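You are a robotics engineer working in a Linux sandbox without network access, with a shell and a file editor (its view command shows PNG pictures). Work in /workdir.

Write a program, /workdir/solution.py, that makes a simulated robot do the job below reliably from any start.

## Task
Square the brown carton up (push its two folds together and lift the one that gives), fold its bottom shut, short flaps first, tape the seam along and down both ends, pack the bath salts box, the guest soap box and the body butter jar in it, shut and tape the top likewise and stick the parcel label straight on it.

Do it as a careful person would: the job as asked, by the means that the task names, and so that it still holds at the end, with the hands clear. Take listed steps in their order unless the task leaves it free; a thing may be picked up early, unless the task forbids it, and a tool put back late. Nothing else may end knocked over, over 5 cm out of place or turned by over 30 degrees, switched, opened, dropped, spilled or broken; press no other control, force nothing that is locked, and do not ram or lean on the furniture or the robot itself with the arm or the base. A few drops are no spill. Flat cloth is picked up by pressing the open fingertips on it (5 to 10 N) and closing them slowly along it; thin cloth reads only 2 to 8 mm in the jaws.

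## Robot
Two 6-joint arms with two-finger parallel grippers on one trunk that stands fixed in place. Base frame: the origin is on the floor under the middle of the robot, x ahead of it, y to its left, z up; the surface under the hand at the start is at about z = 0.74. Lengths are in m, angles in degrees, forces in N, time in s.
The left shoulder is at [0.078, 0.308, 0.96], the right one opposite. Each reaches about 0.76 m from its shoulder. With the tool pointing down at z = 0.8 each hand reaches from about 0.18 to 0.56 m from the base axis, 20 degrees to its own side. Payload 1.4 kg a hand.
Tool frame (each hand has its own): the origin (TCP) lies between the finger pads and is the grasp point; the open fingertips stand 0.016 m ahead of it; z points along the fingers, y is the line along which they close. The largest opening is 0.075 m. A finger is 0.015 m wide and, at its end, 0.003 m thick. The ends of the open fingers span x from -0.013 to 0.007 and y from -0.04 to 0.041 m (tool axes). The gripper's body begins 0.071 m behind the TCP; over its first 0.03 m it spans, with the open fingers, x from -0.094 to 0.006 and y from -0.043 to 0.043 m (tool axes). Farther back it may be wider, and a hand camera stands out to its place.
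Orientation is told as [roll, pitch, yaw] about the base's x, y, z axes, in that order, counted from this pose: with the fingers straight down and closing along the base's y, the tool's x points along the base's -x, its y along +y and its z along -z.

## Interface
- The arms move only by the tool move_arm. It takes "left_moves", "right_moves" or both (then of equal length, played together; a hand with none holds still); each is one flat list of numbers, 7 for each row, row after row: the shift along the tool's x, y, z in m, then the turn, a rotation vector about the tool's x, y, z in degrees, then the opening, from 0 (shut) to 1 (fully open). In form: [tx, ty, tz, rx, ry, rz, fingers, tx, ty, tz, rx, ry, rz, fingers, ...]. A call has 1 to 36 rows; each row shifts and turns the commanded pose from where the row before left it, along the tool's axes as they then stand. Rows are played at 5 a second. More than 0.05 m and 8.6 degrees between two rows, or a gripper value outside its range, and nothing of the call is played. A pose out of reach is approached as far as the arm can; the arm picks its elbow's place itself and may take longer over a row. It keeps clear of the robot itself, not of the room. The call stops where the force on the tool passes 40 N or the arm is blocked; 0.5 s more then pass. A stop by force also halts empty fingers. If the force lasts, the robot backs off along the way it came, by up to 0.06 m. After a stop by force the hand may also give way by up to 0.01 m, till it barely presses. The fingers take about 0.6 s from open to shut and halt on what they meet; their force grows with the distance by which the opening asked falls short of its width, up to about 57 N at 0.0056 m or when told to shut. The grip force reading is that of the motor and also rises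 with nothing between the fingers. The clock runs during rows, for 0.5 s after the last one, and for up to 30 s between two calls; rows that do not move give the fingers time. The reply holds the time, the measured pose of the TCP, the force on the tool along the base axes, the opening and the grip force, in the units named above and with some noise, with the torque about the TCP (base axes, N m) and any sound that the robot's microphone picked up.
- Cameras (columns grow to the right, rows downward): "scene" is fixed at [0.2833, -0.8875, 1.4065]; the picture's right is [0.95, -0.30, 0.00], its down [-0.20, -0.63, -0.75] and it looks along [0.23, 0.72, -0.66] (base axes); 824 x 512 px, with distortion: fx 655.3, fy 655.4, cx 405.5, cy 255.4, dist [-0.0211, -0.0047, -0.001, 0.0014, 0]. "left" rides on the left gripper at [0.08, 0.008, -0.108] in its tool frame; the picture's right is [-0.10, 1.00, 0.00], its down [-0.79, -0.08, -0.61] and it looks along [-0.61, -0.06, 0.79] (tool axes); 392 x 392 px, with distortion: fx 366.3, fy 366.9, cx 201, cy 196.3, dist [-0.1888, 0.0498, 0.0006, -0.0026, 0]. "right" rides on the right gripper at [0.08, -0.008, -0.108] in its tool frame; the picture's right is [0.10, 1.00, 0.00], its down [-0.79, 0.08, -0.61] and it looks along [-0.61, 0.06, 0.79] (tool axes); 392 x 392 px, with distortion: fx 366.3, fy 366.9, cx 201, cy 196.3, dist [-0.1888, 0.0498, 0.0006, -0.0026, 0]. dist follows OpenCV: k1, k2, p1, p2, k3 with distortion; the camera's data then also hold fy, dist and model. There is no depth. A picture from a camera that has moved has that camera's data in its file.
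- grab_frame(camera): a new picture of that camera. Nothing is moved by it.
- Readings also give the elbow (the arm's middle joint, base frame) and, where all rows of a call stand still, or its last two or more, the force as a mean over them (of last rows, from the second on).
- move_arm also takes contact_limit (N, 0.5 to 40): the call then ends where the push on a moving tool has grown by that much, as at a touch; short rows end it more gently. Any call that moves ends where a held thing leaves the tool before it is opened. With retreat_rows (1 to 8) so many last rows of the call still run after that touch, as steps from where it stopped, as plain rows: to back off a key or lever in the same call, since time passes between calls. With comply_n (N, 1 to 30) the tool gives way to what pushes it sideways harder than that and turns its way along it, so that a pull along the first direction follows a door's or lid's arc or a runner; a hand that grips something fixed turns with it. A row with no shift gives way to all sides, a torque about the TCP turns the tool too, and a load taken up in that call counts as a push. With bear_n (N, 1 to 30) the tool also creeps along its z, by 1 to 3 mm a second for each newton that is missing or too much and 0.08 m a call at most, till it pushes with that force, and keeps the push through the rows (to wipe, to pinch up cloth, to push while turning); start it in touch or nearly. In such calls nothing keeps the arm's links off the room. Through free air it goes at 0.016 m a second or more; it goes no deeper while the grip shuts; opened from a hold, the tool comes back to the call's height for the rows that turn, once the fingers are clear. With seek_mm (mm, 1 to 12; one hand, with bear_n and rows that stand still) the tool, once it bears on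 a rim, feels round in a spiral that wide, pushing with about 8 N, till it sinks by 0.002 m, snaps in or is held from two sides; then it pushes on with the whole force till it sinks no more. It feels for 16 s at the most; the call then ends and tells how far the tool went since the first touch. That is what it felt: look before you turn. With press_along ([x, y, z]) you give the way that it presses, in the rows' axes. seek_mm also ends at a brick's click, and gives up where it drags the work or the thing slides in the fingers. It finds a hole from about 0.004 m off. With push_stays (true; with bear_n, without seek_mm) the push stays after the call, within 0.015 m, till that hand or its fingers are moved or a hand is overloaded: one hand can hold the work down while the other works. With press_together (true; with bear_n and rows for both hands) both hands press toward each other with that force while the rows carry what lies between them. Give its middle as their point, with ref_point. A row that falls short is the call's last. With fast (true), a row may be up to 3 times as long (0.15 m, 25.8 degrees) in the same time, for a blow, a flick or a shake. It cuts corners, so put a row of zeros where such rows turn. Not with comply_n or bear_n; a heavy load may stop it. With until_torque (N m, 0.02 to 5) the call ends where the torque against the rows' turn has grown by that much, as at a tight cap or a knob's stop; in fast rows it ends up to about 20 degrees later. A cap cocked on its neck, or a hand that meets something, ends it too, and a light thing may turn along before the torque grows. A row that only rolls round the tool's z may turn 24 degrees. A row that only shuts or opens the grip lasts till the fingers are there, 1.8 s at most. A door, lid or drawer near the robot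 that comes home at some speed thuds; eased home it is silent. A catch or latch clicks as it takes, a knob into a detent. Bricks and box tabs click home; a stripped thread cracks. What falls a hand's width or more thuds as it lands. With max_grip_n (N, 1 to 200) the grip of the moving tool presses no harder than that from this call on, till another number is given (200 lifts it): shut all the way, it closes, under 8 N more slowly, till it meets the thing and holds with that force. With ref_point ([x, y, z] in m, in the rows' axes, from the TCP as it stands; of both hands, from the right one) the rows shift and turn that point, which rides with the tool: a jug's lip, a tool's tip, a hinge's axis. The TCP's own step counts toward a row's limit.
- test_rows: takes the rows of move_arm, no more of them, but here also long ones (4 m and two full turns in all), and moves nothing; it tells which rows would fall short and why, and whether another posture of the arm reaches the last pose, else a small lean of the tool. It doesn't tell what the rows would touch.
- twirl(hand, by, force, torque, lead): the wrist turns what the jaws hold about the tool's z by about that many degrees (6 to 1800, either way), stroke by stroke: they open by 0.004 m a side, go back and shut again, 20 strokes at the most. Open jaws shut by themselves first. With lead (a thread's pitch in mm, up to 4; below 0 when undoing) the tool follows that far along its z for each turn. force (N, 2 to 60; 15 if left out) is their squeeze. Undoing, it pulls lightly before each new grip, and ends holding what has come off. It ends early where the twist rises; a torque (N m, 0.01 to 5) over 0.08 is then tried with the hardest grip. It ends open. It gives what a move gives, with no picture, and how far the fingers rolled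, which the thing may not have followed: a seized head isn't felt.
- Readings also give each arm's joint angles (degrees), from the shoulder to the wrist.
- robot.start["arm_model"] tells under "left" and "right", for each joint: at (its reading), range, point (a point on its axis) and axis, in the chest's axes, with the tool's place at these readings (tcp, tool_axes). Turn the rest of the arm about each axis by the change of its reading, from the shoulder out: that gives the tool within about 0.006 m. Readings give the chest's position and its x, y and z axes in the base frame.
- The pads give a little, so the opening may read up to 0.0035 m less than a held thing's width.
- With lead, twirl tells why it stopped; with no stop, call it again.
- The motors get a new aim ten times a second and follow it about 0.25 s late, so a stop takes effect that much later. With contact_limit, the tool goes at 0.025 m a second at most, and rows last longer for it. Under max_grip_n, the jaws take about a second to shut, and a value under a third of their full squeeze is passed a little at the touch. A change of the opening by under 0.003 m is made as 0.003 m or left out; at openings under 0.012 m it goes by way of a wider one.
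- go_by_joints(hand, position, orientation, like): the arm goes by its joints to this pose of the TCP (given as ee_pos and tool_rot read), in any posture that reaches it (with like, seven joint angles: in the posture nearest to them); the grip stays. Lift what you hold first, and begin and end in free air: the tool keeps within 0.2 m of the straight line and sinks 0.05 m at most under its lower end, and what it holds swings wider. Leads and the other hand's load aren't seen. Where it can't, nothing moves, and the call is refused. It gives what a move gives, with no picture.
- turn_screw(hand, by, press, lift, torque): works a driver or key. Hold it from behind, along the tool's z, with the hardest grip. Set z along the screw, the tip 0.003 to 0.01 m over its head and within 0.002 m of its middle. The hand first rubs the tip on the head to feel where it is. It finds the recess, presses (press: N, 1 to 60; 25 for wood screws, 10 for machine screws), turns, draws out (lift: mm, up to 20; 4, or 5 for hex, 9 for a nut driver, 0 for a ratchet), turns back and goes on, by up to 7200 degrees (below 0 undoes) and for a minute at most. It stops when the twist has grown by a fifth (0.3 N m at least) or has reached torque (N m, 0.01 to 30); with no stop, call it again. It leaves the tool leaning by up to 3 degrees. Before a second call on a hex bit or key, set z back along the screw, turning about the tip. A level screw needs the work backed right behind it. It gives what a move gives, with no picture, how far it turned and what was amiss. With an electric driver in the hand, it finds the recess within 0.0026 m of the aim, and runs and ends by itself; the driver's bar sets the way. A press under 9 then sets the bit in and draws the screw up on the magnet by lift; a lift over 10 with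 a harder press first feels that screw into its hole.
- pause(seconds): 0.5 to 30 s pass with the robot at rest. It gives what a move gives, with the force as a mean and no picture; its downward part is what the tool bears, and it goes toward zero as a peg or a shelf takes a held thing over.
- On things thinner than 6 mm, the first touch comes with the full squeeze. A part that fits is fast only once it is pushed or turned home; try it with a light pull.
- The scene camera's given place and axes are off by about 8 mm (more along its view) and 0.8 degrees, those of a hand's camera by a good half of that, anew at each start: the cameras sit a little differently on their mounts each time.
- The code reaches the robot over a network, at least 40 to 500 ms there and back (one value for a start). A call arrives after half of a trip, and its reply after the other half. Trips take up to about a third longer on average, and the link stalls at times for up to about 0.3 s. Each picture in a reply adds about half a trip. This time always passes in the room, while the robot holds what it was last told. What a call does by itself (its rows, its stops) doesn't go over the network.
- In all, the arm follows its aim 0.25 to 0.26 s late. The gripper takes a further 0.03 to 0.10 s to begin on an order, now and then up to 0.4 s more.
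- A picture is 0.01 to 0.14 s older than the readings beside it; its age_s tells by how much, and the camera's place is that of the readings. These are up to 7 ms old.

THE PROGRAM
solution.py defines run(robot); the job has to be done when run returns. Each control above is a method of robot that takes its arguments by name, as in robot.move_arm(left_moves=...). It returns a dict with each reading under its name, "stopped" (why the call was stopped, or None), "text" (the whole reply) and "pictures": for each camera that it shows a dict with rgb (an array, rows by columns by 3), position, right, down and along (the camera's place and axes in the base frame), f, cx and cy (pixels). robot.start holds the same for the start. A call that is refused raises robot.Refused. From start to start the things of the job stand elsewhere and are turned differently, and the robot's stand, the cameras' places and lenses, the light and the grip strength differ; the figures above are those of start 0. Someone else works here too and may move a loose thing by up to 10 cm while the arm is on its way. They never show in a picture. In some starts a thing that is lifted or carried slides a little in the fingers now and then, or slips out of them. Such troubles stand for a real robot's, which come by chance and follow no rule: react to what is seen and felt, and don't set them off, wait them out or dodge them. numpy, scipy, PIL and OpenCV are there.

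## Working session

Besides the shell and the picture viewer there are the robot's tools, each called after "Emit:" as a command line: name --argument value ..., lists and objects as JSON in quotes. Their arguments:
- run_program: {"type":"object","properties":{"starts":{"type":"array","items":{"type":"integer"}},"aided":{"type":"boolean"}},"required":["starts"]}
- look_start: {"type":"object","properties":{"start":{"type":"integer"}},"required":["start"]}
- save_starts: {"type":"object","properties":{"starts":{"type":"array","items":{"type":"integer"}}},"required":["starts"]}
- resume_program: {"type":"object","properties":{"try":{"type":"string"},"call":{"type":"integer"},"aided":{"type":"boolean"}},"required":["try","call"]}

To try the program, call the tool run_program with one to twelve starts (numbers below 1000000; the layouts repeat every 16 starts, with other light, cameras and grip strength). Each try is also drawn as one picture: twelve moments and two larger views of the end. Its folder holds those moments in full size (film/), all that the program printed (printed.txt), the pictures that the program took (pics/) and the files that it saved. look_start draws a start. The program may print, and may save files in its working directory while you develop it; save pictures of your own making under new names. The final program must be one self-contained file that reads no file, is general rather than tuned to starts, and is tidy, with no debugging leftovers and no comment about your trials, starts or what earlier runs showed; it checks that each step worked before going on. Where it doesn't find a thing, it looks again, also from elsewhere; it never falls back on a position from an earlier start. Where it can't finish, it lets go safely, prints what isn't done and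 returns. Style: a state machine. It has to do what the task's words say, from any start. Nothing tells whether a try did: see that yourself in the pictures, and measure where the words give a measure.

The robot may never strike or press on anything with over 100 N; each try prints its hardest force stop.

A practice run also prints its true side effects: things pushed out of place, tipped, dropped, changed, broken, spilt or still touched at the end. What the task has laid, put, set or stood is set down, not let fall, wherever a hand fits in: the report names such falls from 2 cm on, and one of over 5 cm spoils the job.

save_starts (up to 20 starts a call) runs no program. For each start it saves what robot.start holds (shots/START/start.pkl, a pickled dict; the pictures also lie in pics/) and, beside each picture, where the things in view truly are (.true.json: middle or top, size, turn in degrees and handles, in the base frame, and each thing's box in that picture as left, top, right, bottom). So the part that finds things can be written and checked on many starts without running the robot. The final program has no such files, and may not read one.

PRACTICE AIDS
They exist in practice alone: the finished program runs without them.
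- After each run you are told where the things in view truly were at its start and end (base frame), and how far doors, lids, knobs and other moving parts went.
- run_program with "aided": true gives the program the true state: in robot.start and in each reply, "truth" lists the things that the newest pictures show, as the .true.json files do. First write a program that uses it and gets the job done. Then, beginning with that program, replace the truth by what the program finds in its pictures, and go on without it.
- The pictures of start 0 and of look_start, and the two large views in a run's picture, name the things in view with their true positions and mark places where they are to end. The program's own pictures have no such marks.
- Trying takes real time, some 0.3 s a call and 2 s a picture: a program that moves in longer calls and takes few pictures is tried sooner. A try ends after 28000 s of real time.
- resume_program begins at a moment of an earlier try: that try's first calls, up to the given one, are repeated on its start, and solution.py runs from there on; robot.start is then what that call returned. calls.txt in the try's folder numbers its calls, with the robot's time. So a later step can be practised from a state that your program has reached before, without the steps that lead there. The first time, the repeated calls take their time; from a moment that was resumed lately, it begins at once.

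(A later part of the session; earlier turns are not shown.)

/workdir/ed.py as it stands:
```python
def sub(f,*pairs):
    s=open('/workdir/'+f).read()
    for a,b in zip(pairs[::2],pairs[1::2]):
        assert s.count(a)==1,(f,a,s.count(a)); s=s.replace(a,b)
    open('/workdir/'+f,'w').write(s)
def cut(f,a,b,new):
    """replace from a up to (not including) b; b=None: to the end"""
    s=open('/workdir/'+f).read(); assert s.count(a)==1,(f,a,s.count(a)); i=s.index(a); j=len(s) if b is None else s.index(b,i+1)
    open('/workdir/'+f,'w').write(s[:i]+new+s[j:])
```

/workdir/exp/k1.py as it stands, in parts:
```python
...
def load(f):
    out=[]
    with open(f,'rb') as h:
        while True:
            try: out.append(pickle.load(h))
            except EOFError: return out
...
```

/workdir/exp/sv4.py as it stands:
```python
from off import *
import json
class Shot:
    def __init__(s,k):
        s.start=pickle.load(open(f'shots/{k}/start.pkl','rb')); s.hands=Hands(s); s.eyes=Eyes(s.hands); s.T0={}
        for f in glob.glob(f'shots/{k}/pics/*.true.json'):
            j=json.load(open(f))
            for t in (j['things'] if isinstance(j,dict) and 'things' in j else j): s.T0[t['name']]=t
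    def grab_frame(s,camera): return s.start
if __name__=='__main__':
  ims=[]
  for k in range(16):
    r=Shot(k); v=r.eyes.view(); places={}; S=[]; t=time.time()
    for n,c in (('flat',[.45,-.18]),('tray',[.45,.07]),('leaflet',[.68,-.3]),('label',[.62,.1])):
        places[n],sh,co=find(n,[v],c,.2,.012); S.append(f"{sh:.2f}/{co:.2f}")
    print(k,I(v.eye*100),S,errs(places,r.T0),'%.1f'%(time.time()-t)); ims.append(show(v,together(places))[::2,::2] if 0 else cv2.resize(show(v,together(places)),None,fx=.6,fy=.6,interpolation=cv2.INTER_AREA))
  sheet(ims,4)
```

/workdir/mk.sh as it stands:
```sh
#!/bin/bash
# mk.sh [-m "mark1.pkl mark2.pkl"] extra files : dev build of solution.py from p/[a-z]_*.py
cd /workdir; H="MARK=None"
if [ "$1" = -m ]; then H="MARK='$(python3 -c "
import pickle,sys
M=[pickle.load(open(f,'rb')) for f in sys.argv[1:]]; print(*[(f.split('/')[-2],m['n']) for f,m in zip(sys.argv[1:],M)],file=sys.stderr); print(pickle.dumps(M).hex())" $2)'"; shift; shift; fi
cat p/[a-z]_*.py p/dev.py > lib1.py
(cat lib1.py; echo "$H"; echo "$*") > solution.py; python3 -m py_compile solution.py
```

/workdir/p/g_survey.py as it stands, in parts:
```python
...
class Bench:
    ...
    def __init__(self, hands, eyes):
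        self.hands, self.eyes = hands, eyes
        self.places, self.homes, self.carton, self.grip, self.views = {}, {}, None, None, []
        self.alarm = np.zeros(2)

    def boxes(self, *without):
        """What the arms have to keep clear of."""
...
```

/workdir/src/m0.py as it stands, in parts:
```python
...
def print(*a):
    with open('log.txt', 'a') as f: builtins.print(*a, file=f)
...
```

```bash
cd /workdir && cat p/j_tape.py p/k_pack.py p/l_label.py
```

```text
# ---------------------------------------------------------------- taping

GUN_BALLS = np.array([(0.11, 0.015, 0, 0.05), (0.1244, 0.027, 0, 0.06), (0.18, -0.015, 0, 0.03), (*ROLLER, 0.028), (-0.05, 0, 0, 0.022)])
GUN_WEIGHT, ROLLER_PRESS = 6.0, 8.0
SPIN = -15


def gun_grip(backward):
    """The tool's pose in the gun's axes. Only with the camera toward the roller can the wrist hold the gun upright."""
    return np.array([0.04, 0, -0.003]), aim([sind(22), 0, -cosd(22)], x=[1 if backward else -1, 0, 0])


def on_gun(place, grip, height=0.0, opening=0.0):
    """The hand's pose with this grip on the gun as it lies at the place."""
    axes = rot(place[2] * UP)
    return on_table(place, GUN_HEIGHT + height) + axes @ grip[0], axes @ grip[1], opening


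def hold_gun(bench, grip):
    bench.grip = grip
    bench.hands.right.load = np.column_stack([(GUN_BALLS[:, :3] - grip[0]) @ grip[1], GUN_BALLS[:, 3]])
    bench.hands.right.weight = GUN_WEIGHT


def pick_gun(bench, backward):
    hands, right, place, grip = bench.hands, bench.hands.right, bench.places['gun'], gun_grip(backward)
    hands.travel(right, [on_gun(place, grip, height, 0.7) for height in (0.09, 0.05)], bench.boxes())
    hands.settle(right)
    bench.confirm('gun', right)
    hands.move(right=on_gun(place, grip, 0, 0.7), step=0.015)
    hands.move(right=on_gun(place, grip), max_grip_n=200)
    log('gunwidth', right.width)
    if not 0.017 < right.width < 0.027:
        raise Trouble("the gun's handle is not between the fingers")
    hold_gun(bench, grip)
    right.holds = ('gun', bench.places.pop('gun'))
    hands.move(right=on_gun(place, grip, 0.06), step=0.015)


def put_gun(bench, place):
    hands, right, grip = bench.hands, bench.hands.right, bench.grip
    hands.travel(right, [on_gun(place, grip, 0.06)], bench.boxes())
    hands.settle(right)
    hands.move(right=[on_gun(place, grip, height) for height in (0.02, 0.002)], step=0.008)
    right.load, right.weight, right.holds = right.load[:0], 0.0, None
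    bench.places['gun'], bench.grip = place, None
    hands.move(right=[on_gun(place, grip)] * 2 + [on_gun(place, grip, 0, 0.7)] * 3 + [on_gun(place, grip, 0.09, 0.7)])


def gun_rest(bench):
    """The place next to its own where the gun can be taken with the camera toward the roller."""
    home, hub = bench.homes['gun'], GUN_BALLS[1, :3]
    middle = on_table(home) + rot(home[2] * UP) @ hub
    middle[0] = max(min(middle[0] - 0.02, 0.47), bench.homes['tray'][0] - 0.04)
    places = [np.array([*(middle - rot(yaw * UP) @ hub)[:2], yaw]) for yaw in range(0, 61, 3)]
    return min(places, key=lambda place: 0.1 * abs(place[2] - home[2]) + sum(
        bench.hands.right.lacks(*on_gun(place + [0, 0, -4], gun_grip(True), height)[:2], hand_balls(0.7, False), []).sum()
        for height in (0, 0.09)))


def at_seam(bench, along, height, lean, force=np.zeros(3), aside=0.0):
    """The hand's pose with the gun's roller at this place in the seam's plane, pushing with this force."""
    carton, (p, R) = bench.carton, bench.grip
    axes = aim(-carton.v, x=-sind(lean) * carton.u - cosd(lean) * UP)
    pose = carton.rim + along * carton.u + aside * carton.v + height * UP + axes @ (p - ROLLER), axes @ R, 0.0
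    return bench.hands.right.pressing(pose, force, (ROLLER - p) @ R)


def bring_gun(bench):
    bench.hands.travel(bench.hands.right, [at_seam(bench, 0.19, 0.0, 40)], bench.boxes())
    bench.hands.settle(bench.hands.right)


def lay_strip(bench):
    """Roll the tape up the right end, over the edge and along the seam past its middle; there the blade cuts it.

    The soft wrist makes the roller jump as it passes the edge, so it is eased over and then brought back to the edge.
    """
    hands, right, carton = bench.hands, bench.hands.right, bench.carton
    wall, top, low = LONG / 2 + CARD + ROLLER_RADIUS, CARD / 2 + ROLLER_RADIUS, -0.05 if carton.lower else -0.06
    offset = np.zeros(2)

    def roll(along, height, lean, push=0.0, press=0.0):
        """Gives where the roller has got to."""
        hands.move(right=at_seam(bench, along + offset[0], height, lean, -push * carton.u - press * UP, offset[1]), step=0.007, turn=4)
        roller = (right.tip((ROLLER - bench.grip[0]) @ bench.grip[1]) - carton.rim) @ carton.axes
        offset[1] -= 0.5 * roller[1] * (max(push, press) > 5)
        log('   roller', I(roller * 1000), true_roller(bench), round(press, 1))
        return roller

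    hands.move(right=[at_seam(bench, wall + gap, low, 45) for gap in (0.04, 0.015)], step=0.02)
    hands.settle(right)
    offset[0] = np.clip(roll(wall, low, 45, 6.5)[0] - wall, -0.012, 0.012)
    for height in (-0.035, -0.015):
        roll(wall, height, 44, 6)
    for height in np.arange(-0.004, 0.025, 0.004):
        if roll(wall, height, 42, 4.5)[0] < wall + offset[0] - 0.014:
            break
    else:
        raise Trouble('the roller does not pass the edge')
    roll(0.108, top, 38, 0, 2)
    press = 7
    for along, lean in ((0.108, 32), (0.1, 28), (0.08, 25), (0.04, 22), (0, 20), (-0.04, 20)):
        if roll(along, top, lean, along < 0.1, press)[2] < top - 0.012:
            raise Trouble('the roller has slipped off the edge')
        press = np.clip(press + 0.7 * (ROLLER_PRESS - GUN_WEIGHT - right.force[2]), 7, 14)
    hands.move(right=[at_seam(bench, along, top + height, lean) for along, height, lean in
                      ((-0.045, 0.012, 35), (-0.05, 0.035, 55), (-0.04, 0.1, 45))], step=0.012, turn=5)
    bench.carton = Carton(*carton.place[:2], carton.yaw, 90, [90] * 4, carton.lower)


def let_go(bench):
    left = bench.hands.left
    bench.hands.move(left.backed(0.03 * UP - 0.01 * bench.carton.u, 0.09 * UP - 0.05 * bench.carton.u))


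def spin(bench, place):
    """Two fingertips on opposite walls, at opposite ends, turn the shut carton clockwise: half a turn takes two goes."""
    hands, carton, boxes = bench.hands, bench.carton, bench.boxes('carton')
    left, right, bulk = hands.left, hands.right, carton.bulk()
    crosswise = abs(wrap(carton.yaw, 180)) > 55
    length, width = (LONG / 2, SHORT / 2) if crosswise else (SHORT / 2, LONG / 2)
    start = 90 + wrap(carton.yaw + 90 * crosswise, 180)
    turn = SPIN * crosswise - start

    def tip(arm, share, gap, lift=0.0):
        middle, yaw = carton.rim + share * (on_table(place) - carton.place), start + share * turn
        point = middle + arm.side * ((length - 0.028) * heading(yaw) + (width + CARD + gap) * heading(yaw + 90))
        body = Box(bulk.centre + middle - carton.rim, rot(share * turn * UP) @ bulk.axes, bulk.half)
        if arm is right:
            wish, offset, other = aim(-UP, x=heading(yaw + 90)), FLAT_SIDE, None
        else:
            wish, offset = aim(heading(yaw / 3 - 68) - 0.8 * UP, x=-UP), TIP
            other = right.balls(tip(right, share, gap, lift * share))
        return arm.fit([point + (lift - 0.025) * UP], wish, offset, boxes=boxes + [body], other=other, gap=0.008)[0]

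    for arm in (right, left):
        hands.travel(arm, [tip(arm, 0, 0.025, 0.06)], bench.boxes())
    bench.confirm_carton(left, right)
    hands.move(tip(left, 0, 0.018), tip(right, 0, 0.018))
    hands.settle(left, right)
    hands.move(*([tip(arm, share, 0) for share in np.linspace(0, 1, 10)] for arm in (left, right)), step=0.012)
    hands.move(*([tip(arm, 1, 0.018), tip(arm, 1, 0.03, 0.07)] for arm in (left, right)), step=0.02)
    bench.carton = Carton(*place, wrap(carton.yaw + turn + 60, 180) - 60, 90, carton.flaps, carton.lower)


# ---------------------------------------------------------------- packing

SLOTS = {'salts': (0.0, 0.036), 'soap': (-0.044, -0.034), 'jar': (0.044, -0.034)}
SLANTS = np.arange(-35, 36, 5)
ITEM_GRIPS = np.array([aim([sind(slant), 0, -cosd(slant)], x=[1, 0, 0]) for slant in SLANTS])


def grip_height(name):
    return SIZES[name][2] / 2 + 0.008


def item_balls(name):
    """Balls that fill an item, in its own axes from the grip point; the first is its middle."""
    length, width, height = SIZES[name]
    return np.array([(x * (length - height) / 2, y * (width - height) / 2, -0.008, height / 2)
                     for x, y in ((0, 0), (1, 1), (1, -1), (-1, 1), (-1, -1))])


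def over_item(name, places, lift=0.0):
    """For each of the item's places: the hand's place, and its axes for each grip."""
    points = np.array([on_table(place, TRAY_FLOOR - TABLE + grip_height(name) + lift) for place in places])
    return points[:, None], np.array([rot(place[2] * UP) for place in places])[:, None] @ ITEM_GRIPS


def reach_margins(bench, arm, name, places):
    hand, boxes = hand_balls(1.0) + [0, 0, 0, -0.004], bench.boxes(name)
    return np.minimum(*(arm.margin(*over_item(name, places, lift), hand, boxes) for lift in (0, 0.06))).clip(max=0.016)


def ways_to_take(bench, arm, name):
    """For each grip: the margin that the arm has at best, and the yaw for it. The fingers turn a box that is a little askew."""
    turns = np.arange(0, 360, 6)
    askew = np.abs(wrap(turns, 180)) * (name != 'jar')
    places = bench.places[name] + turns[askew < 15, None] * UP
    margins = reach_margins(bench, arm, name, places) - 0.0003 * askew[askew < 15, None]
    rolls = inverse(arm.side, on_table(places[0]), np.array([rot(yaw * UP) @ ITEM_GRIPS[0] for yaw in places[:, 2]]))[:, 5]
    return margins.max(0), places[(margins - 1e-6 * np.abs(rolls)[:, None]).argmax(0), 2]


def surroundings(carton):
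    """All that lies outside the open carton's walls and flaps."""
    return [Box(middle + 0.048 * axes[:, 1] + FLAP / 2 * UP, axes, [0.2, 0.05, (depth + FLAP) / 2])
            for middle, axes, _, depth in map(carton.wall, range(4))]


def packing_poses(bench, name):
    """For each grip: the room that the hand has at best in the carton, and that pose."""
    carton, (along, across) = bench.carton, SLOTS[name]
    leans, sides = np.repeat(np.arange(-6, 19, 3), 2), np.tile([0, 180], 9)
    axes = np.array([rot(lean * carton.u) @ rot((carton.yaw + side) * UP) for lean, side in zip(leans, sides)])[:, None] @ ITEM_GRIPS
    points = carton.place + along * carton.u + across * carton.v + np.outer(2 * CARD + grip_height(name) + 0.0004 * abs(leans), UP)
    rooms = bench.hands.right.margin(points[:, None], axes, hand_balls(0.3, tips=False), surroundings(carton)).clip(max=0.014)
    rooms -= 0.0004 * abs(leans - 150 * across)[:, None]
    return rooms.max(0), [(points[best], axes[best, i]) for i, best in enumerate(rooms.argmax(0))]


def take_item(bench, arm, name, yaw, grip):
    hands, (points, axes) = bench.hands, over_item(name, [(*bench.places[name][:2], yaw)])
    pose = (points[0, 0], axes[0, grip], 1.0)
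    hands.travel(arm, [raised(pose, 0.06), raised(pose, 0.04)], bench.boxes())
    hands.settle(arm)
    bench.confirm(name, arm)
    hands.go(arm, pose, step=0.012)
    hands.go(arm, (None, None, 0.0), max_grip_n=20)
    log('width', arm.width)
    if abs(arm.width - SIZES[name][1] + 0.002) > 0.006:
        raise Trouble('the ' + name + ' is not between the fingers')
    balls = item_balls(name)
    arm.load, arm.weight = np.column_stack([balls[:, :3] @ ITEM_GRIPS[grip], balls[:, 3]]), 1.5
    arm.holds = (name, bench.places.pop(name), arm.goal)
    hands.go(arm, raised(arm.goal, 0.06), step=0.015)


def set_down(bench, arm, name, way):
    """Lower the item along the way, let go, and come back."""
    hands, opening = bench.hands, (SIZES[name][1] + 0.01) / 0.075
    hands.travel(arm, way[:1], bench.boxes())
    hands.go(arm, way[1:-1], step=0.02)
    hands.settle(arm)
    hands.go(arm, raised(way[-1], -0.004), step=0.008)
    arm.load, arm.weight, arm.holds = arm.load[:0], 0.0, None
    hands.go(arm, [(*way[-1][:2], opening)] * 3 + [(p, R, opening) for p, R, _ in way[-2::-1]], step=0.02, max_grip_n=200)


def hand_over(bench, name, grips, least):
    """The left hand sets the item on or beside the tray, if the right one can take it there by one of the grips, with this margin."""
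    left, right, tray = bench.hands.left, bench.hands.right, bench.places['tray']
    spots = np.array([(tray[0] + x, tray[1] + y, yaw) for x in np.arange(-0.07, 0.03, 0.015) for y in np.arange(-0.22, 0.08, 0.015)
                      for yaw in range(0, 360, 15)])
    corners = np.array([on_table(spot, 0.02) + item_balls(name)[:, :3] @ rot(spot[2] * UP).T for spot in spots])
    beside, radius = Box(on_table(tray), tray[2], [0.1, 0.105, 1]).distance(corners), SIZES[name][2] / 2 + 0.008
    flat = (beside.max(1) < -radius) | (beside.min(1) > radius + 0.01) & (corners[..., 0].min(1) > tray[0] - 0.11 + radius)
    spots = spots[flat & (np.min([box.distance(corners).min(1) for box in bench.boxes(name, 'tray')], 0) > radius + 0.012)]
    if not len(spots):
        return False
    takes, yaws = ways_to_take(bench, left, name)
    retakes = np.max([reach_margins(bench, right, name, spots + turn * UP)[:, grips] for turn in (0, 180)], (0, 2))[:, None]
    scores = np.minimum(np.minimum(takes, reach_margins(bench, left, name, spots)), retakes) + 0.1 * retakes
    scores -= 8e-5 * abs(SLANTS) + 1e-5 * abs(wrap(spots[:, 2:] - yaws)) + 0.003 * spots[:, 1:2]
    spot, grip = np.unravel_index(scores.argmax(), scores.shape)
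    log('relay', name, I(spots[spot] * [1000, 1000, 1]), SLANTS[grip], round(scores.max() * 1000))
    if scores.max() < least:
        return False
    take_item(bench, left, name, yaws[grip], grip)
    points, axes = over_item(name, [spots[spot]])
    set_down(bench, left, name, [(points[0, 0] + height * UP, axes[0, grip], 0.0) for height in (0.06, 0.015, 0)])
    bench.places[name] = spots[spot]
    return True


def pack(bench, name):
    """Set the item in the carton, or first within the right hand's reach; False if neither can be done."""
    right, carton = bench.hands.right, bench.carton
    (rooms, poses), (takes, yaws) = packing_poses(bench, name), ways_to_take(bench, right, name)
    grips = rooms > rooms.max() - 0.004
    scores = np.where(grips, takes + 0.5 * (rooms - rooms.max()), -1)
    log('rooms', name, I(rooms * 1000), I(rotvec(poses[scores.argmax()][1] @ ITEM_GRIPS[scores.argmax()].T)), 'direct', round(scores.max() * 1000))
    if scores.max() < 0.005 and hand_over(bench, name, grips, max(0, scores.max() + 0.004)):
        return True
    if scores.max() < 0:
        return False
    grip = scores.argmax()
    take_item(bench, right, name, yaws[grip], grip)
    p, R = poses[grip]
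    inward = -carton.v * ((p - carton.place) @ carton.v)
    steps = ((0.21, 0.8), (0.17, 0.7), (0.13, 0.6), (0.09, 0.4), (0.055, 0))
    way = right.fit([p + height * UP + share * inward for height, share in steps], R, np.zeros(3), 0.5, surroundings(carton), gap=0.008)
    set_down(bench, right, name, [(p, R, 0.0) for p, R, _ in way] + [(p + 0.015 * UP, R, 0.0), (p, R, 0.0)])
    bench.places[name] = np.array([*p[:2], carton.yaw])
    return True


# ---------------------------------------------------------------- the label

BITE, LABEL_ASIDE = 0.016, -0.036
LAYING = ((-0.04, 0.11, 20), (-0.04, 0.065, 20), (-0.042, 0.055, 20), (-0.048, 0.04, 22), (-0.053, 0.025, 25), (-0.056, 0.012, 28))


def pinching_label(edge, ahead, pitch, side, opening=0.0):
    """The left hand's pose with its fingers above and below the label's edge, the camera to this side."""
    R = aim(cosd(pitch) * ahead - sind(pitch) * UP, x=side * cross(UP, ahead))
    return edge + BITE * ahead - R @ TIP, R, opening


def hanging_label(edge, yaw, pitch, droop):
    slopes = pitch + droop * (1 - np.linspace(1, 0, 7) ** 3)
    line = edge + np.cumsum([0 * UP] + [cosd(a) * heading(yaw) - sind(a) * UP for a in slopes], 0) * LABEL[0] / 7
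    aside = LABEL[1] / 2 * heading(yaw + 90)
    return Shape(chain([*(line + aside), *(line - aside)[::-1]]), [], [('white', line[2:-1] + side * aside) for side in (-0.87, 0.87)])


def label_spot(carton, along=0.0, height=0.0):
    return carton.rim + along * carton.u + LABEL_ASIDE * carton.v + (CARD / 2 + height) * UP


def take_label(bench):
    """Pinch the label's free end and peel it off, with a grip that serves for laying it too."""
    hands, left, carton, place = bench.hands, bench.hands.left, bench.carton, bench.places['label']
    ahead, boxes = heading(place[2]), bench.boxes('label', 'carton')
    edge = on_table(place, LABEL_HEIGHT - TABLE) - LABEL[0] / 2 * ahead

    def at(pitch, side, back, up=0.0, opening=0.0):
        return pinching_label(edge - back * ahead + up * UP, ahead, pitch, side, opening)

    def ease(way):
        poses = [at(*way, 0.04), at(*way, 0), at(*way, 0.05, 0.1)]
        poses += [pinching_label(label_spot(carton, *step[:2]), carton.u, step[2], way[1]) for step in LAYING]
        return min(0.02, *(left.margin(p, R, hand_balls(0.45, False), boxes) for p, R, _ in poses)) - 0.0002 * abs(way[0] - 6)

    way = max(((pitch, side) for pitch in range(0, 36, 5) for side in (1, -1)), key=ease)
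    log('pitch', way, ease(way))
    hands.travel(left, [at(*way, 0.04, 0.07, 1.0)], bench.boxes())
    hands.settle(left)
    bench.confirm('label', left)
    hands.move([at(*way, 0.04, 0.03, 0.45), at(*way, 0.03, 0, 0.45)], step=0.015)
    hands.settle(left)
    hands.move(at(*way, 0, 0, 0.45), step=0.01)
    hands.settle(left)
    hands.move(at(*way, 0), max_grip_n=200)
    hands.move([at(*way, *step) for step in ((0, 0.01), (0.005, 0.025), (0.015, 0.045), (0.03, 0.07), (0.05, 0.1))], step=0.008)
    left.load, left.holds = np.array([(0, 0, 0.06, 0.04), (0, 0.03, 0.08, 0.03), (0, -0.03, 0.08, 0.03)]), ('label', way[1])


def dab(bench, alongs, opening=0.0, other=None):
    """The right fingertips press on the label at these places."""
    hands, right, carton = bench.hands, bench.hands.right, bench.carton

    def finger(along, height, force=0.0):
        pose, = right.fit([label_spot(carton, along, height)], aim(-0.35 * carton.u - UP, carton.v), TIP, opening,
                          bench.boxes('carton'), other=other)
        return right.pressing(pose, -force * UP)

    hands.travel(right, [finger(alongs[0] + 0.02, 0.07)], bench.boxes())
    hands.settle(right)
    for along in alongs:
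        hands.move(right=[finger(along, 0.015), finger(along, 0), finger(along, 0, 5), finger(along, 0, 5)], step=0.01)
        if other is None:
            hands.move(right=finger(along, 0.015), step=0.01)


def lay_label(bench):
    """Line the hanging label up with the seam, and lower it till its free end sticks; that end is held as the fingers let go."""
    hands, left, right, carton, side = bench.hands, bench.hands.left, bench.hands.right, bench.carton, bench.hands.left.holds[1]
    shift, yaw = np.zeros(3), carton.yaw

    def hold(along, height, pitch, opening=0.0):
        return pinching_label(label_spot(carton, along, height) + shift, heading(yaw), pitch, side, opening)

    hands.travel(left, [hold(*LAYING[0])], bench.boxes())
    hands.settle(left)
    edge, pitch = label_spot(carton, *LAYING[0][:2]), LAYING[0][2]
    for _ in range(3):
        views = bench.eyes.look(edge + 0.06 * carton.u, bench.boxes(), (right,), spread=(0.04, 0.05, 0.02), distances=(0.25, 0.4))
        found, *quality = locate(lambda x: hanging_label([*x[:2], edge[2]], x[2], pitch, x[3]), views, edge, 0.025,
                                 [(yaw + turn, droop) for turn in range(-18, 19, 3) for droop in (10, 20, 30)], (0.01, 0.01, 8, 10), 0.004)
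        log('HANG', I((found[:2] - edge[:2]) * 1000), I([found[2] - yaw, found[3]]), np.round(quality, 2), true_label(bench))
        if plain(*quality):
            break
    else:
        left.load, left.holds = left.load[:0], None
        raise Trouble('the label is not in the fingers')
    shift[:2], yaw = edge[:2] - found[:2], 2 * yaw - found[2]
    hands.move([hold(*step) for step in LAYING[:2]], step=0.008)
    hands.settle(left)
    log('OVER', true_label(bench))
    left.load, left.holds = left.load[:0], None
    hands.move([hold(*step) for step in LAYING[2:]], step=0.008)
    dab(bench, [0.043], other=left.balls())
    hands.move([hold(*LAYING[-1], 0.15)] * 2, step=0.008)
    hands.move(left.backed(*(-back * carton.u + up * UP for back, up in ((0.01, 0), (0.024, 0.002), (0.04, 0.015), (0.08, 0.06)))), step=0.008)
    hands.move(right=right.backed(0.02 * UP, 0.07 * UP), step=0.015)


def press_label(bench):
    dab(bench, np.linspace(0.048, -0.048, 9))
    dab(bench, np.linspace(-0.048, 0.048, 5), 0.7)
    bench.hands.move(right=bench.hands.right.backed(0.07 * UP))
```

```bash
cd /workdir && cat > /tmp/e.py <<'E'
from ed import *
sub('p/g_survey.py',"""None, None, []

    def boxes""","""None, None, []
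        self.alarm = np.zeros(2)

    def boxes""")
E
PYTHONPATH=. python3 /tmp/e.py; ./mk.sh "TROUBLES=4"; python3 -c "
import pickle,glob
f=open(sorted(glob.glob('runs/109*/obs.pkl'))[0],'rb')
for i in range(3):
    d=pickle.load(f); print([k for k in d if 'joint' in k])
"; for s in dragging hold_shut crease_short_flaps packing; do echo == $s; timeout 130 python3 -W ignore exp/plan.py $s 2>&1 | tail -18 | cut -c1-170; done
```

```text
['left_joint angles', 'right_joint angles']
['left_joint angles', 'right_joint angles', "left joints allow a turn about the tool's z of"]
['left_joint angles', 'right_joint angles', "right joints allow a turn about the tool's z of"]
== dragging
dragging
  0 lead right [1, 30, -1] 17 1s
  1 lead right [1, 30, -1] 17 1s
  2 lead right [1, 30, -1] 17 0s
  3 lead right [1, 30, -1] 19 1s
  4 lead right [0, -30, 1] 19 1s
  5 lead right [1, 30, -1] 17 1s
  6 lead right [1, 30, -1] 14 2s
  7 lead right [1, 30, -1] 15 3s
  8 lead right [1, 30, -1] 17 0s
  9 lead right [1, 30, -1] 18 1s
  10 lead right [0, -30, 1] 19 0s
  11 lead right [1, 30, -1] 17 1s
  12 lead right [1, 30, -1] 18 1s
  13 lead right [1, 30, -1] 17 2s
  14 lead right [1, 30, -1] 17 2s
  15 lead right [1, 30, -1] 17 1s
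== hold_shut
hold_shut
Traceback (most recent call last):
  File "/workdir/exp/plan.py", line 70, in <module>
    try: getattr(lib1,name)(b)
         ~~~~~~~~~~~~~~~~~~^^^
  File "/workdir/lib1.py", line 1608, in hold_shut
    held, support, share = find_carton(bench.eyes.glance(left), Carton(*carton.place[:2], carton.yaw, 90, [90] * 4, carton.lower), 0.04, (-6, 0, 6))
                           ~~~~~~~~~~~^^^^^^^^^^^^^^^^^^^^^^^^^^^^^^^^^^^^^^^^^^^^^^^^^^^^^^^^^^^^^^^^^^^^^^^^^^^^^^^^^^^^^^^^^^^^^^^^^^^^^^^^^^^^^^
  File "/workdir/lib1.py", line 1075, in find_carton
    first, _, aligned = best_of(x for _, x in search(lambda x: carton(x).shape(), views, likely.place, reach, others, 0.008)[:5])
                                              ~~~~~~^^^^^^^^^^^^^^^^^^^^^^^^^^^^^^^^^^^^^^^^^^^^^^^^^^^^^^^^^^^^^^^^^^^^^^^^
  File "/workdir/lib1.py", line 722, in search
    scores = sum(view.score(shape, shifts, step) for view in views)
                                                             ^^^^^
TypeError: 'NoneType' object is not iterable
== crease_short_flaps
crease_short_flaps
  0 lag 0 0 lag 0 0 lag 0 0 lag 0 0 3s
  1 lag 0 0 lag 0 0 lag 0 0 lag 0 0 2s
  2 lag 0 0 lag 0 0 lag 0 0 lag 0 0 3s
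  3 lag 0 0 lag 0 0 lag 0 0 lag 0 0 3s
  4 lag 0 0 lag 0 0 lag 0 0 lag 0 0 2s
  5 lag 0 0 lag 0 0 lag 0 0 lag 0 0 2s
  6 lag 0 0 lag 0 0 lag 0 0 lag 0 0 4s
  7 lag 0 0 lag 0 0 lag 0 0 lag 0 0 4s
  8 lag 0 0 lag 0 0 lag 0 0 lag 0 0 2s
  9 lag 0 0 lag 0 0 lag 0 0 lag 0 0 3s
  10 lag 0 0 lag 0 0 lag 0 0 lag 0 0 1s
  11 lag 0 0 lag 0 0 lag 0 0 lag 0 0 2s
  12 lag 0 0 lag 0 0 lag 0 0 lag 0 0 3s
  13 lag 0 0 lag 0 0 lag 0 0 lag 0 0 3s
  14 lag 0 0 lag 0 0 lag 0 0 lag 0 0 2s
  15 lag 0 0 lag 0 0 lag 0 0 lag 0 0 2s
== packing
packing
  0 rooms jar (-4,1,7,6,-1,-7,-13,-18,-26,-14,-2,8,0,-12,-24) (5,5,90) direct 14 rooms soap (-4,1,7,6,-1,-7,-13,-21,-26,-14,-2,8,7,2,-8) (-5,5,-90) direct 9 rooms salts (
  1 rooms jar (-4,1,7,6,-1,-7,-13,-18,-26,-14,-2,8,0,-12,-24) (5,5,90) direct 14 rooms soap (-4,1,7,6,-1,-7,-13,-21,-26,-14,-2,8,7,2,-8) (-5,5,-90) direct 9 rooms salts (
  2 rooms jar (-4,1,7,6,-1,-7,-13,-18,-26,-14,-2,8,0,-12,-24) (-5,5,-90) direct 14 rooms soap (-4,1,7,6,-1,-7,-13,-21,-26,-14,-2,8,7,2,-8) (5,5,90) direct -67 relay soap 
  3 rooms jar (-4,1,7,6,-1,-7,-13,-18,-26,-14,-2,8,-1,-13,-24) (-5,5,-90) direct 14 rooms soap (-4,1,7,6,-1,-7,-13,-21,-26,-14,-2,8,7,2,-8) (5,5,90) direct -143 relay soa
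  4 rooms jar (-4,1,7,6,-1,-7,-13,-18,-26,-14,-2,8,-1,-13,-24) (-5,5,-90) direct 14 rooms soap (-4,1,7,6,-1,-7,-13,-21,-26,-14,-2,8,7,2,-8) (5,5,90) direct -99 relay soap
  5 rooms jar (-4,1,7,6,-1,-7,-13,-18,-26,-14,-2,8,0,-12,-24) (-5,5,-90) direct 14 rooms soap (-4,1,7,6,-1,-7,-13,-21,-26,-14,-2,8,7,2,-8) (5,5,90) direct -67 relay soap 
  6 rooms jar (-4,1,7,6,-1,-7,-13,-18,-26,-14,-2,8,-1,-13,-24) (-5,5,-90) direct 14 rooms soap (-4,1,7,6,-1,-7,-13,-21,-26,-14,-2,8,7,2,-8) (-5,5,-90) direct 9 rooms salt
  7 rooms jar (-4,1,7,6,-1,-7,-13,-18,-26,-14,-2,8,-1,-13,-24) (-5,5,-90) direct 14 rooms soap (-4,1,7,6,-1,-7,-13,-21,-26,-14,-2,8,7,2,-8) (-5,5,-90) direct 9 rooms salt
  8 rooms jar (-4,1,7,6,-1,-7,-13,-18,-26,-14,-2,8,0,-12,-23) (-5,5,-90) direct 14 rooms soap (-4,1,7,6,-1,-7,-13,-21,-26,-14,-2,8,7,2,-8) (5,5,90) direct -70 relay soap 
  9 rooms jar (-4,1,7,6,-1,-7,-13,-18,-26,-14,-2,8,6,-7,-18) (-5,5,-90) direct 14 rooms soap (-4,1,7,6,-1,-7,-13,-18,-26,-14,-2,8,7,-1,-13) (-5,5,-90) direct 9 rooms salt
  10 rooms jar (-4,1,7,6,-1,-7,-13,-18,-26,-14,-2,8,-1,-13,-24) (-5,5,-90) direct 14 rooms soap (-4,1,7,6,-1,-7,-13,-21,-26,-14,-2,8,7,2,-8) (5,5,90) direct -99 relay soa
  11 rooms jar (-4,1,7,6,-1,-7,-13,-18,-26,-14,-2,8,0,-12,-23) (5,5,90) direct 4 relay jar (421,139,210) 0 16 rooms soap (-4,1,7,6,-1,-7,-13,-21,-26,-14,-2,8,7,2,-8) (5,5
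  12 rooms jar (-4,1,7,6,-1,-7,-13,-18,-26,-14,-2,8,6,-7,-18) (-5,5,-90) direct 14 rooms soap (-4,1,7,6,-1,-7,-13,-18,-26,-14,-2,8,7,-1,-13) (-5,5,-90) direct 9 rooms sal
  13 rooms jar (-4,1,7,6,-1,-7,-13,-18,-26,-14,-2,8,7,-4,-15) (-5,5,-90) direct 14 rooms soap (-4,1,7,6,-1,-7,-13,-18,-26,-14,-2,8,7,-3,-14) (-5,5,-90) direct 9 rooms sal
  14 rooms jar (-4,1,7,6,-1,-7,-13,-18,-26,-14,-2,8,0,-12,-24) (5,5,90) direct 14 rooms soap (-4,1,7,6,-1,-7,-13,-21,-26,-14,-2,8,7,2,-8) (-5,5,-90) direct 9 rooms salts 
  15 rooms jar (-4,1,7,6,-1,-7,-13,-18,-26,-14,-2,8,0,-12,-24) (5,5,90) direct 14 rooms soap (-4,1,7,6,-1,-7,-13,-21,-26,-14,-2,8,7,2,-8) (-5,5,-90) direct 9 rooms salts 
```

Emit:
run_program --starts '[10,7,11,9,12,13,14,15,4,6]' --aided true

```text
start 10: the program ran to its end; ended at 2166 s after 1158 calls; force stops 0; side effects: none; picture: runs/111_start10/film.png
truly, at the start (base frame, m): brown carton middle [0.408, -0.124, 0.742], turned -81.0 degrees; bath salts box middle [0.49, 0.15, 0.763], turned -90.0 degrees; brown carton inside top [0.364, -0.131, 0.829], turned -81.0 degrees; guest soap box middle [0.395, 0.192, 0.759], turned -90.0 degrees; body butter jar middle [0.395, 0.095, 0.764], turned -90.0 degrees; parcel label middle [0.63, 0.137, 0.815], turned -90.0 degrees; brown carton left bottom flap middle [0.314, -0.104, 0.749], turned to 0.1 degrees (shut 90.0, open 0.0); brown carton front bottom flap middle [0.316, -0.139, 0.742], turned to -0.0 degrees (shut 90.0, open 0.0); brown carton left wall middle [0.403, -0.089, 0.749], turned to 2.0 degrees (shut 90.0, open 0.0); brown carton back bottom flap middle [0.343, -0.307, 0.752], turned to 0.1 degrees (shut 90.0, open 0.0); brown carton left top flap middle [0.491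, -0.075, 0.749], turned to 0.1 degrees (shut 90.0, open 0.0); brown carton front top flap middle [0.501, -0.109, 0.742], turned to -0.0 degrees (shut 90.0, open 0.0); brown carton back wall middle [0.436, -0.292, 0.752], turned to 178.0 degrees (shut 90.0, open 0.0); brown carton right bottom flap middle [0.353, -0.341, 0.745], turned to -0.1 degrees (shut 90.0, open 0.0); toiletries tray middle [0.44, 0.15, 0.745], turned -90.0 degrees; brown carton right wall middle [0.442, -0.327, 0.745], turned to 2.0 degrees (shut 90.0, open 0.0)
truly, at the end (base frame, m): brown carton middle [0.533, -0.157, 0.792], turned -89.0 degrees; parcel label middle [0.408, -0.164, 0.845], turned -178.0 degrees; brown carton right top flap middle [0.448, -0.238, 0.839], turned to 90.0 degrees (shut 90.0, open 0.0); brown carton right wall middle [0.449, -0.281, 0.792], turned to 89.9 degrees (shut 90.0, open 0.0); brown carton back top flap middle [0.403, -0.16, 0.843], turned to 90.2 degrees (shut 90.0, open 0.0); brown carton front top flap middle [0.49, -0.158, 0.843], turned to 90.2 degrees (shut 90.0, open 0.0); brown carton back wall middle [0.36, -0.161, 0.792], turned to 90.1 degrees (shut 90.0, open 0.0); blue tape gun middle [0.494, -0.559, 0.769], turned 27.0 degrees; brown carton left top flap middle [0.444, -0.08, 0.839], turned to 90.0 degrees (shut 90.0, open 0.0); toiletries tray middle [0.44, 0.15, 0.745], turned -90.0 degrees; brown carton left wall middle [0.443, -0.037, 0.792], turned to 89.9 degrees (shut 90.0, open 0.0)
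truly, parts that move: brown carton left bottom flap turns from 90 (shut) to 0 (open) degrees: 0.1 at the start, 0.1 to 114.4 on the way, 89.7 at the end; brown carton front bottom flap turns from 90 (shut) to 0 (open) degrees: -0 at the start, -4.2 to 90.3 on the way, 90 at the end; brown carton left wall turns from 90 (shut) to 0 (open) degrees: 2 at the start, 2 to 135 on the way, 89.9 at the end; brown carton back bottom flap turns from 90 (shut) to 0 (open) degrees: 0.1 at the start, -4.3 to 90.3 on the way, 90 at the end; brown carton left top flap turns from 90 (shut) to 0 (open) degrees: 0.1 at the start, 0.1 to 106.7 on the way, 90 at the end; brown carton front top flap turns from 90 (shut) to 0 (open) degrees: -0 at the start, -2.2 to 90.3 on the way, 90.2 at the end; brown carton back wall turns from 90 (shut) to 0 (open) degrees: 178 at the start, 45 to 178 on the way, 90.1 at the end; brown carton right bottom flap turns from 90 (shut) to 0 (open) degrees: -0.1 at the start, -0.1 to 111.5 on the way, 89.7 at the end
tape: the roller has slipped off the edge
tape: the roller has slipped off the edge

start 7: the program ran to its end; ended at 1882 s after 1033 calls; force stops 0; side effects: none; picture: runs/111_start7/film.png
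truly, at the start (base frame, m): brown carton middle [0.41, -0.155, 0.742], turned -90.0 degrees; bath salts box middle [0.416, 0.141, 0.763], turned -5.0 degrees; brown carton inside top [0.365, -0.155, 0.828], turned -90.0 degrees; guest soap box middle [0.366, 0.05, 0.759], turned -5.0 degrees; body butter jar middle [0.463, 0.042, 0.764], turned -5.0 degrees; parcel label middle [0.584, 0.07, 0.815], turned -90.0 degrees; toiletries tray middle [0.412, 0.091, 0.745], turned -5.0 degrees; brown carton left bottom flap middle [0.32, -0.12, 0.749], turned to 0.0 degrees (shut 90.0, open 0.0); brown carton front bottom flap middle [0.316, -0.155, 0.742], turned to 0.0 degrees (shut 90.0, open 0.0); brown carton left wall middle [0.41, -0.12, 0.749], turned to 2.0 degrees (shut 90.0, open 0.0); brown carton back bottom flap middle [0.316, -0.325, 0.752], turned to 0.0 degrees (shut 90.0, open 0.0); brown carton back wall middle [0.41, -0.325, 0.752], turned to 178.0 degrees (shut 90.0, open 0.0); brown carton right bottom flap middle [0.32, -0.36, 0.745], turned to -0.0 degrees (shut 90.0, open 0.0); brown carton left top flap middle [0.5, -0.12, 0.749], turned to 0.0 degrees (shut 90.0, open 0.0); brown carton front top flap middle [0.504, -0.155, 0.742], turned to 0.0 degrees (shut 90.0, open 0.0); brown carton right wall middle [0.41, -0.36, 0.745], turned to 2.0 degrees (shut 90.0, open 0.0)
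truly, at the end (base frame, m): brown carton middle [0.532, -0.222, 0.792], turned -90.0 degrees; parcel label middle [0.405, -0.23, 0.845], turned 180.0 degrees; brown carton right top flap middle [0.446, -0.301, 0.839], turned to 89.8 degrees (shut 90.0, open 0.0); brown carton back top flap middle [0.401, -0.223, 0.843], turned to 90.0 degrees (shut 90.0, open 0.0); brown carton right wall middle [0.446, -0.345, 0.792], turned to 89.9 degrees (shut 90.0, open 0.0); brown carton front top flap middle [0.488, -0.222, 0.843], turned to 90.1 degrees (shut 90.0, open 0.0); brown carton back wall middle [0.358, -0.224, 0.792], turned to 90.1 degrees (shut 90.0, open 0.0); brown carton left top flap middle [0.444, -0.144, 0.839], turned to 89.8 degrees (shut 90.0, open 0.0); blue tape gun middle [0.443, -0.57, 0.769], turned 1.0 degrees; brown carton left wall middle [0.444, -0.101, 0.792], turned to 89.9 degrees (shut 90.0, open 0.0); toiletries tray middle [0.411, 0.094, 0.745], turned -5.0 degrees; carton leaflet middle [0.72, -0.24, 0.873], turned -90.0 degrees
truly, parts that move: brown carton left bottom flap turns from 90 (shut) to 0 (open) degrees: 0 at the start, 0 to 99 on the way, 89.7 at the end; brown carton front bottom flap turns from 90 (shut) to 0 (open) degrees: 0 at the start, -3.2 to 90.3 on the way, 90 at the end; brown carton left wall turns from 90 (shut) to 0 (open) degrees: 2 at the start, 2 to 135 on the way, 89.9 at the end; brown carton back bottom flap turns from 90 (shut) to 0 (open) degrees: 0 at the start, -3 to 90.3 on the way, 90 at the end; brown carton back wall turns from 90 (shut) to 0 (open) degrees: 178 at the start, 45 to 178 on the way, 90.1 at the end; brown carton right bottom flap turns from 90 (shut) to 0 (open) degrees: -0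 at the start, -1.2 to 104.7 on the way, 89.7 at the end; brown carton left top flap turns from 90 (shut) to 0 (open) degrees: 0 at the start, 0 to 105.7 on the way, 89.8 at the end; brown carton front top flap turns from 90 (shut) to 0 (open) degrees: 0 at the start, -2.5 to 90.3 on the way, 90.1 at the end
stand: the flap is not between the fingers

start 11: the program ran to its end; ended at 2194 s after 982 calls; force stops 3, the hardest at 47 N; side effects: pc carton front top is still touched; picture: runs/111_start11/film.png
truly, at the start (base frame, m): brown carton middle [0.496, -0.181, 0.742], turned -87.0 degrees; bath salts box middle [0.504, 0.071, 0.763], turned -165.0 degrees; brown carton inside top [0.451, -0.183, 0.828], turned -87.0 degrees; guest soap box middle [0.52, 0.173, 0.759], turned -165.0 degrees; body butter jar middle [0.426, 0.149, 0.764], turned -165.0 degrees; parcel label middle [0.678, 0.088, 0.815], turned -78.0 degrees; brown carton left bottom flap middle [0.404, -0.15, 0.749], turned to 0.0 degrees (shut 90.0, open 0.0); brown carton front bottom flap middle [0.402, -0.186, 0.742], turned to 0.0 degrees (shut 90.0, open 0.0); brown carton left wall middle [0.494, -0.146, 0.749], turned to 2.0 degrees (shut 90.0, open 0.0); brown carton back bottom flap middle [0.411, -0.355, 0.752], turned to 0.0 degrees (shut 90.0, open 0.0); brown carton back wall middle [0.505, -0.35, 0.752], turned to 178.0 degrees (shut 90.0, open 0.0); brown carton left top flap middle [0.583, -0.141, 0.749], turned to 0.0 degrees (shut 90.0, open 0.0); brown carton front top flap middle [0.589, -0.175, 0.742], turned to 0.0 degrees (shut 90.0, open 0.0); brown carton back top flap middle [0.599, -0.345, 0.752], turned to 0.0 degrees (shut 90.0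, open 0.0); toiletries tray middle [0.491, 0.119, 0.745], turned -165.0 degrees
truly, at the end (base frame, m): brown carton middle [0.557, -0.216, 0.792], turned -93.0 degrees; parcel label middle [0.678, 0.088, 0.815], turned -78.0 degrees; brown carton right wall middle [0.463, -0.332, 0.792], turned to 89.9 degrees (shut 90.0, open 0.0); brown carton right top flap middle [0.466, -0.289, 0.839], turned to 89.9 degrees (shut 90.0, open 0.0); blue tape gun middle [0.607, -0.458, 0.769], turned 120.0 degrees; brown carton front top flap middle [0.514, -0.213, 0.843], turned to 90.2 degrees (shut 90.0, open 0.0); brown carton back top flap middle [0.427, -0.208, 0.843], turned to 90.0 degrees (shut 90.0, open 0.0); brown carton back wall middle [0.384, -0.205, 0.793], turned to 90.1 degrees (shut 90.0, open 0.0); brown carton left top flap middle [0.476, -0.132, 0.839], turned to 89.9 degrees (shut 90.0, open 0.0); brown carton left wall middle [0.478, -0.089, 0.793], turned to 89.9 degrees (shut 90.0, open 0.0); carton leaflet middle [0.791, -0.242, 0.873], turned -101.0 degrees; toiletries tray middle [0.491, 0.119, 0.745], turned -165.0 degrees
truly, parts that move: brown carton left bottom flap turns from 90 (shut) to 0 (open) degrees: 0 at the start, 0 to 107.4 on the way, 89.7 at the end; brown carton front bottom flap turns from 90 (shut) to 0 (open) degrees: 0 at the start, -2.5 to 90.3 on the way, 90 at the end; brown carton left wall turns from 90 (shut) to 0 (open) degrees: 2 at the start, 2 to 135 on the way, 89.9 at the end; brown carton back bottom flap turns from 90 (shut) to 0 (open) degrees: 0 at the start, -9.8 to 90.3 on the way, 90 at the end; brown carton back wall turns from 90 (shut) to 0 (open) degrees: 178 at the start, 45 to 178 on the way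, 90.1 at the end; brown carton left top flap turns from 90 (shut) to 0 (open) degrees: 0 at the start, 0 to 112.1 on the way, 89.9 at the end; brown carton front top flap turns from 90 (shut) to 0 (open) degrees: 0 at the start, -0.6 to 90.3 on the way, 90.2 at the end; brown carton back top flap turns from 90 (shut) to 0 (open) degrees: 0 at the start, -4.8 to 90.3 on the way, 90 at the end
tape: stopped in row 5 (right hand): the held thing left the tool; the commanded pose is now the
tape: stopped in row 22 (right hand): the held thing left the tool; the commanded pose is now th
tape: stopped in row 2 (right hand): the force on the tool passed its limit at 47 N (the reading
tape: stopped in row 2 (right hand): the force on the tool passed its limit at 43 N (the reading
tape: stopped in row 19 (right hand): the force on the tool passed its limit at 44 N (the readin

start 9: the program ran to its end; ended at 586 s after 207 calls; force stops 0; side effects: pc carton front bottom is still touched; picture: runs/111_start9/film.png
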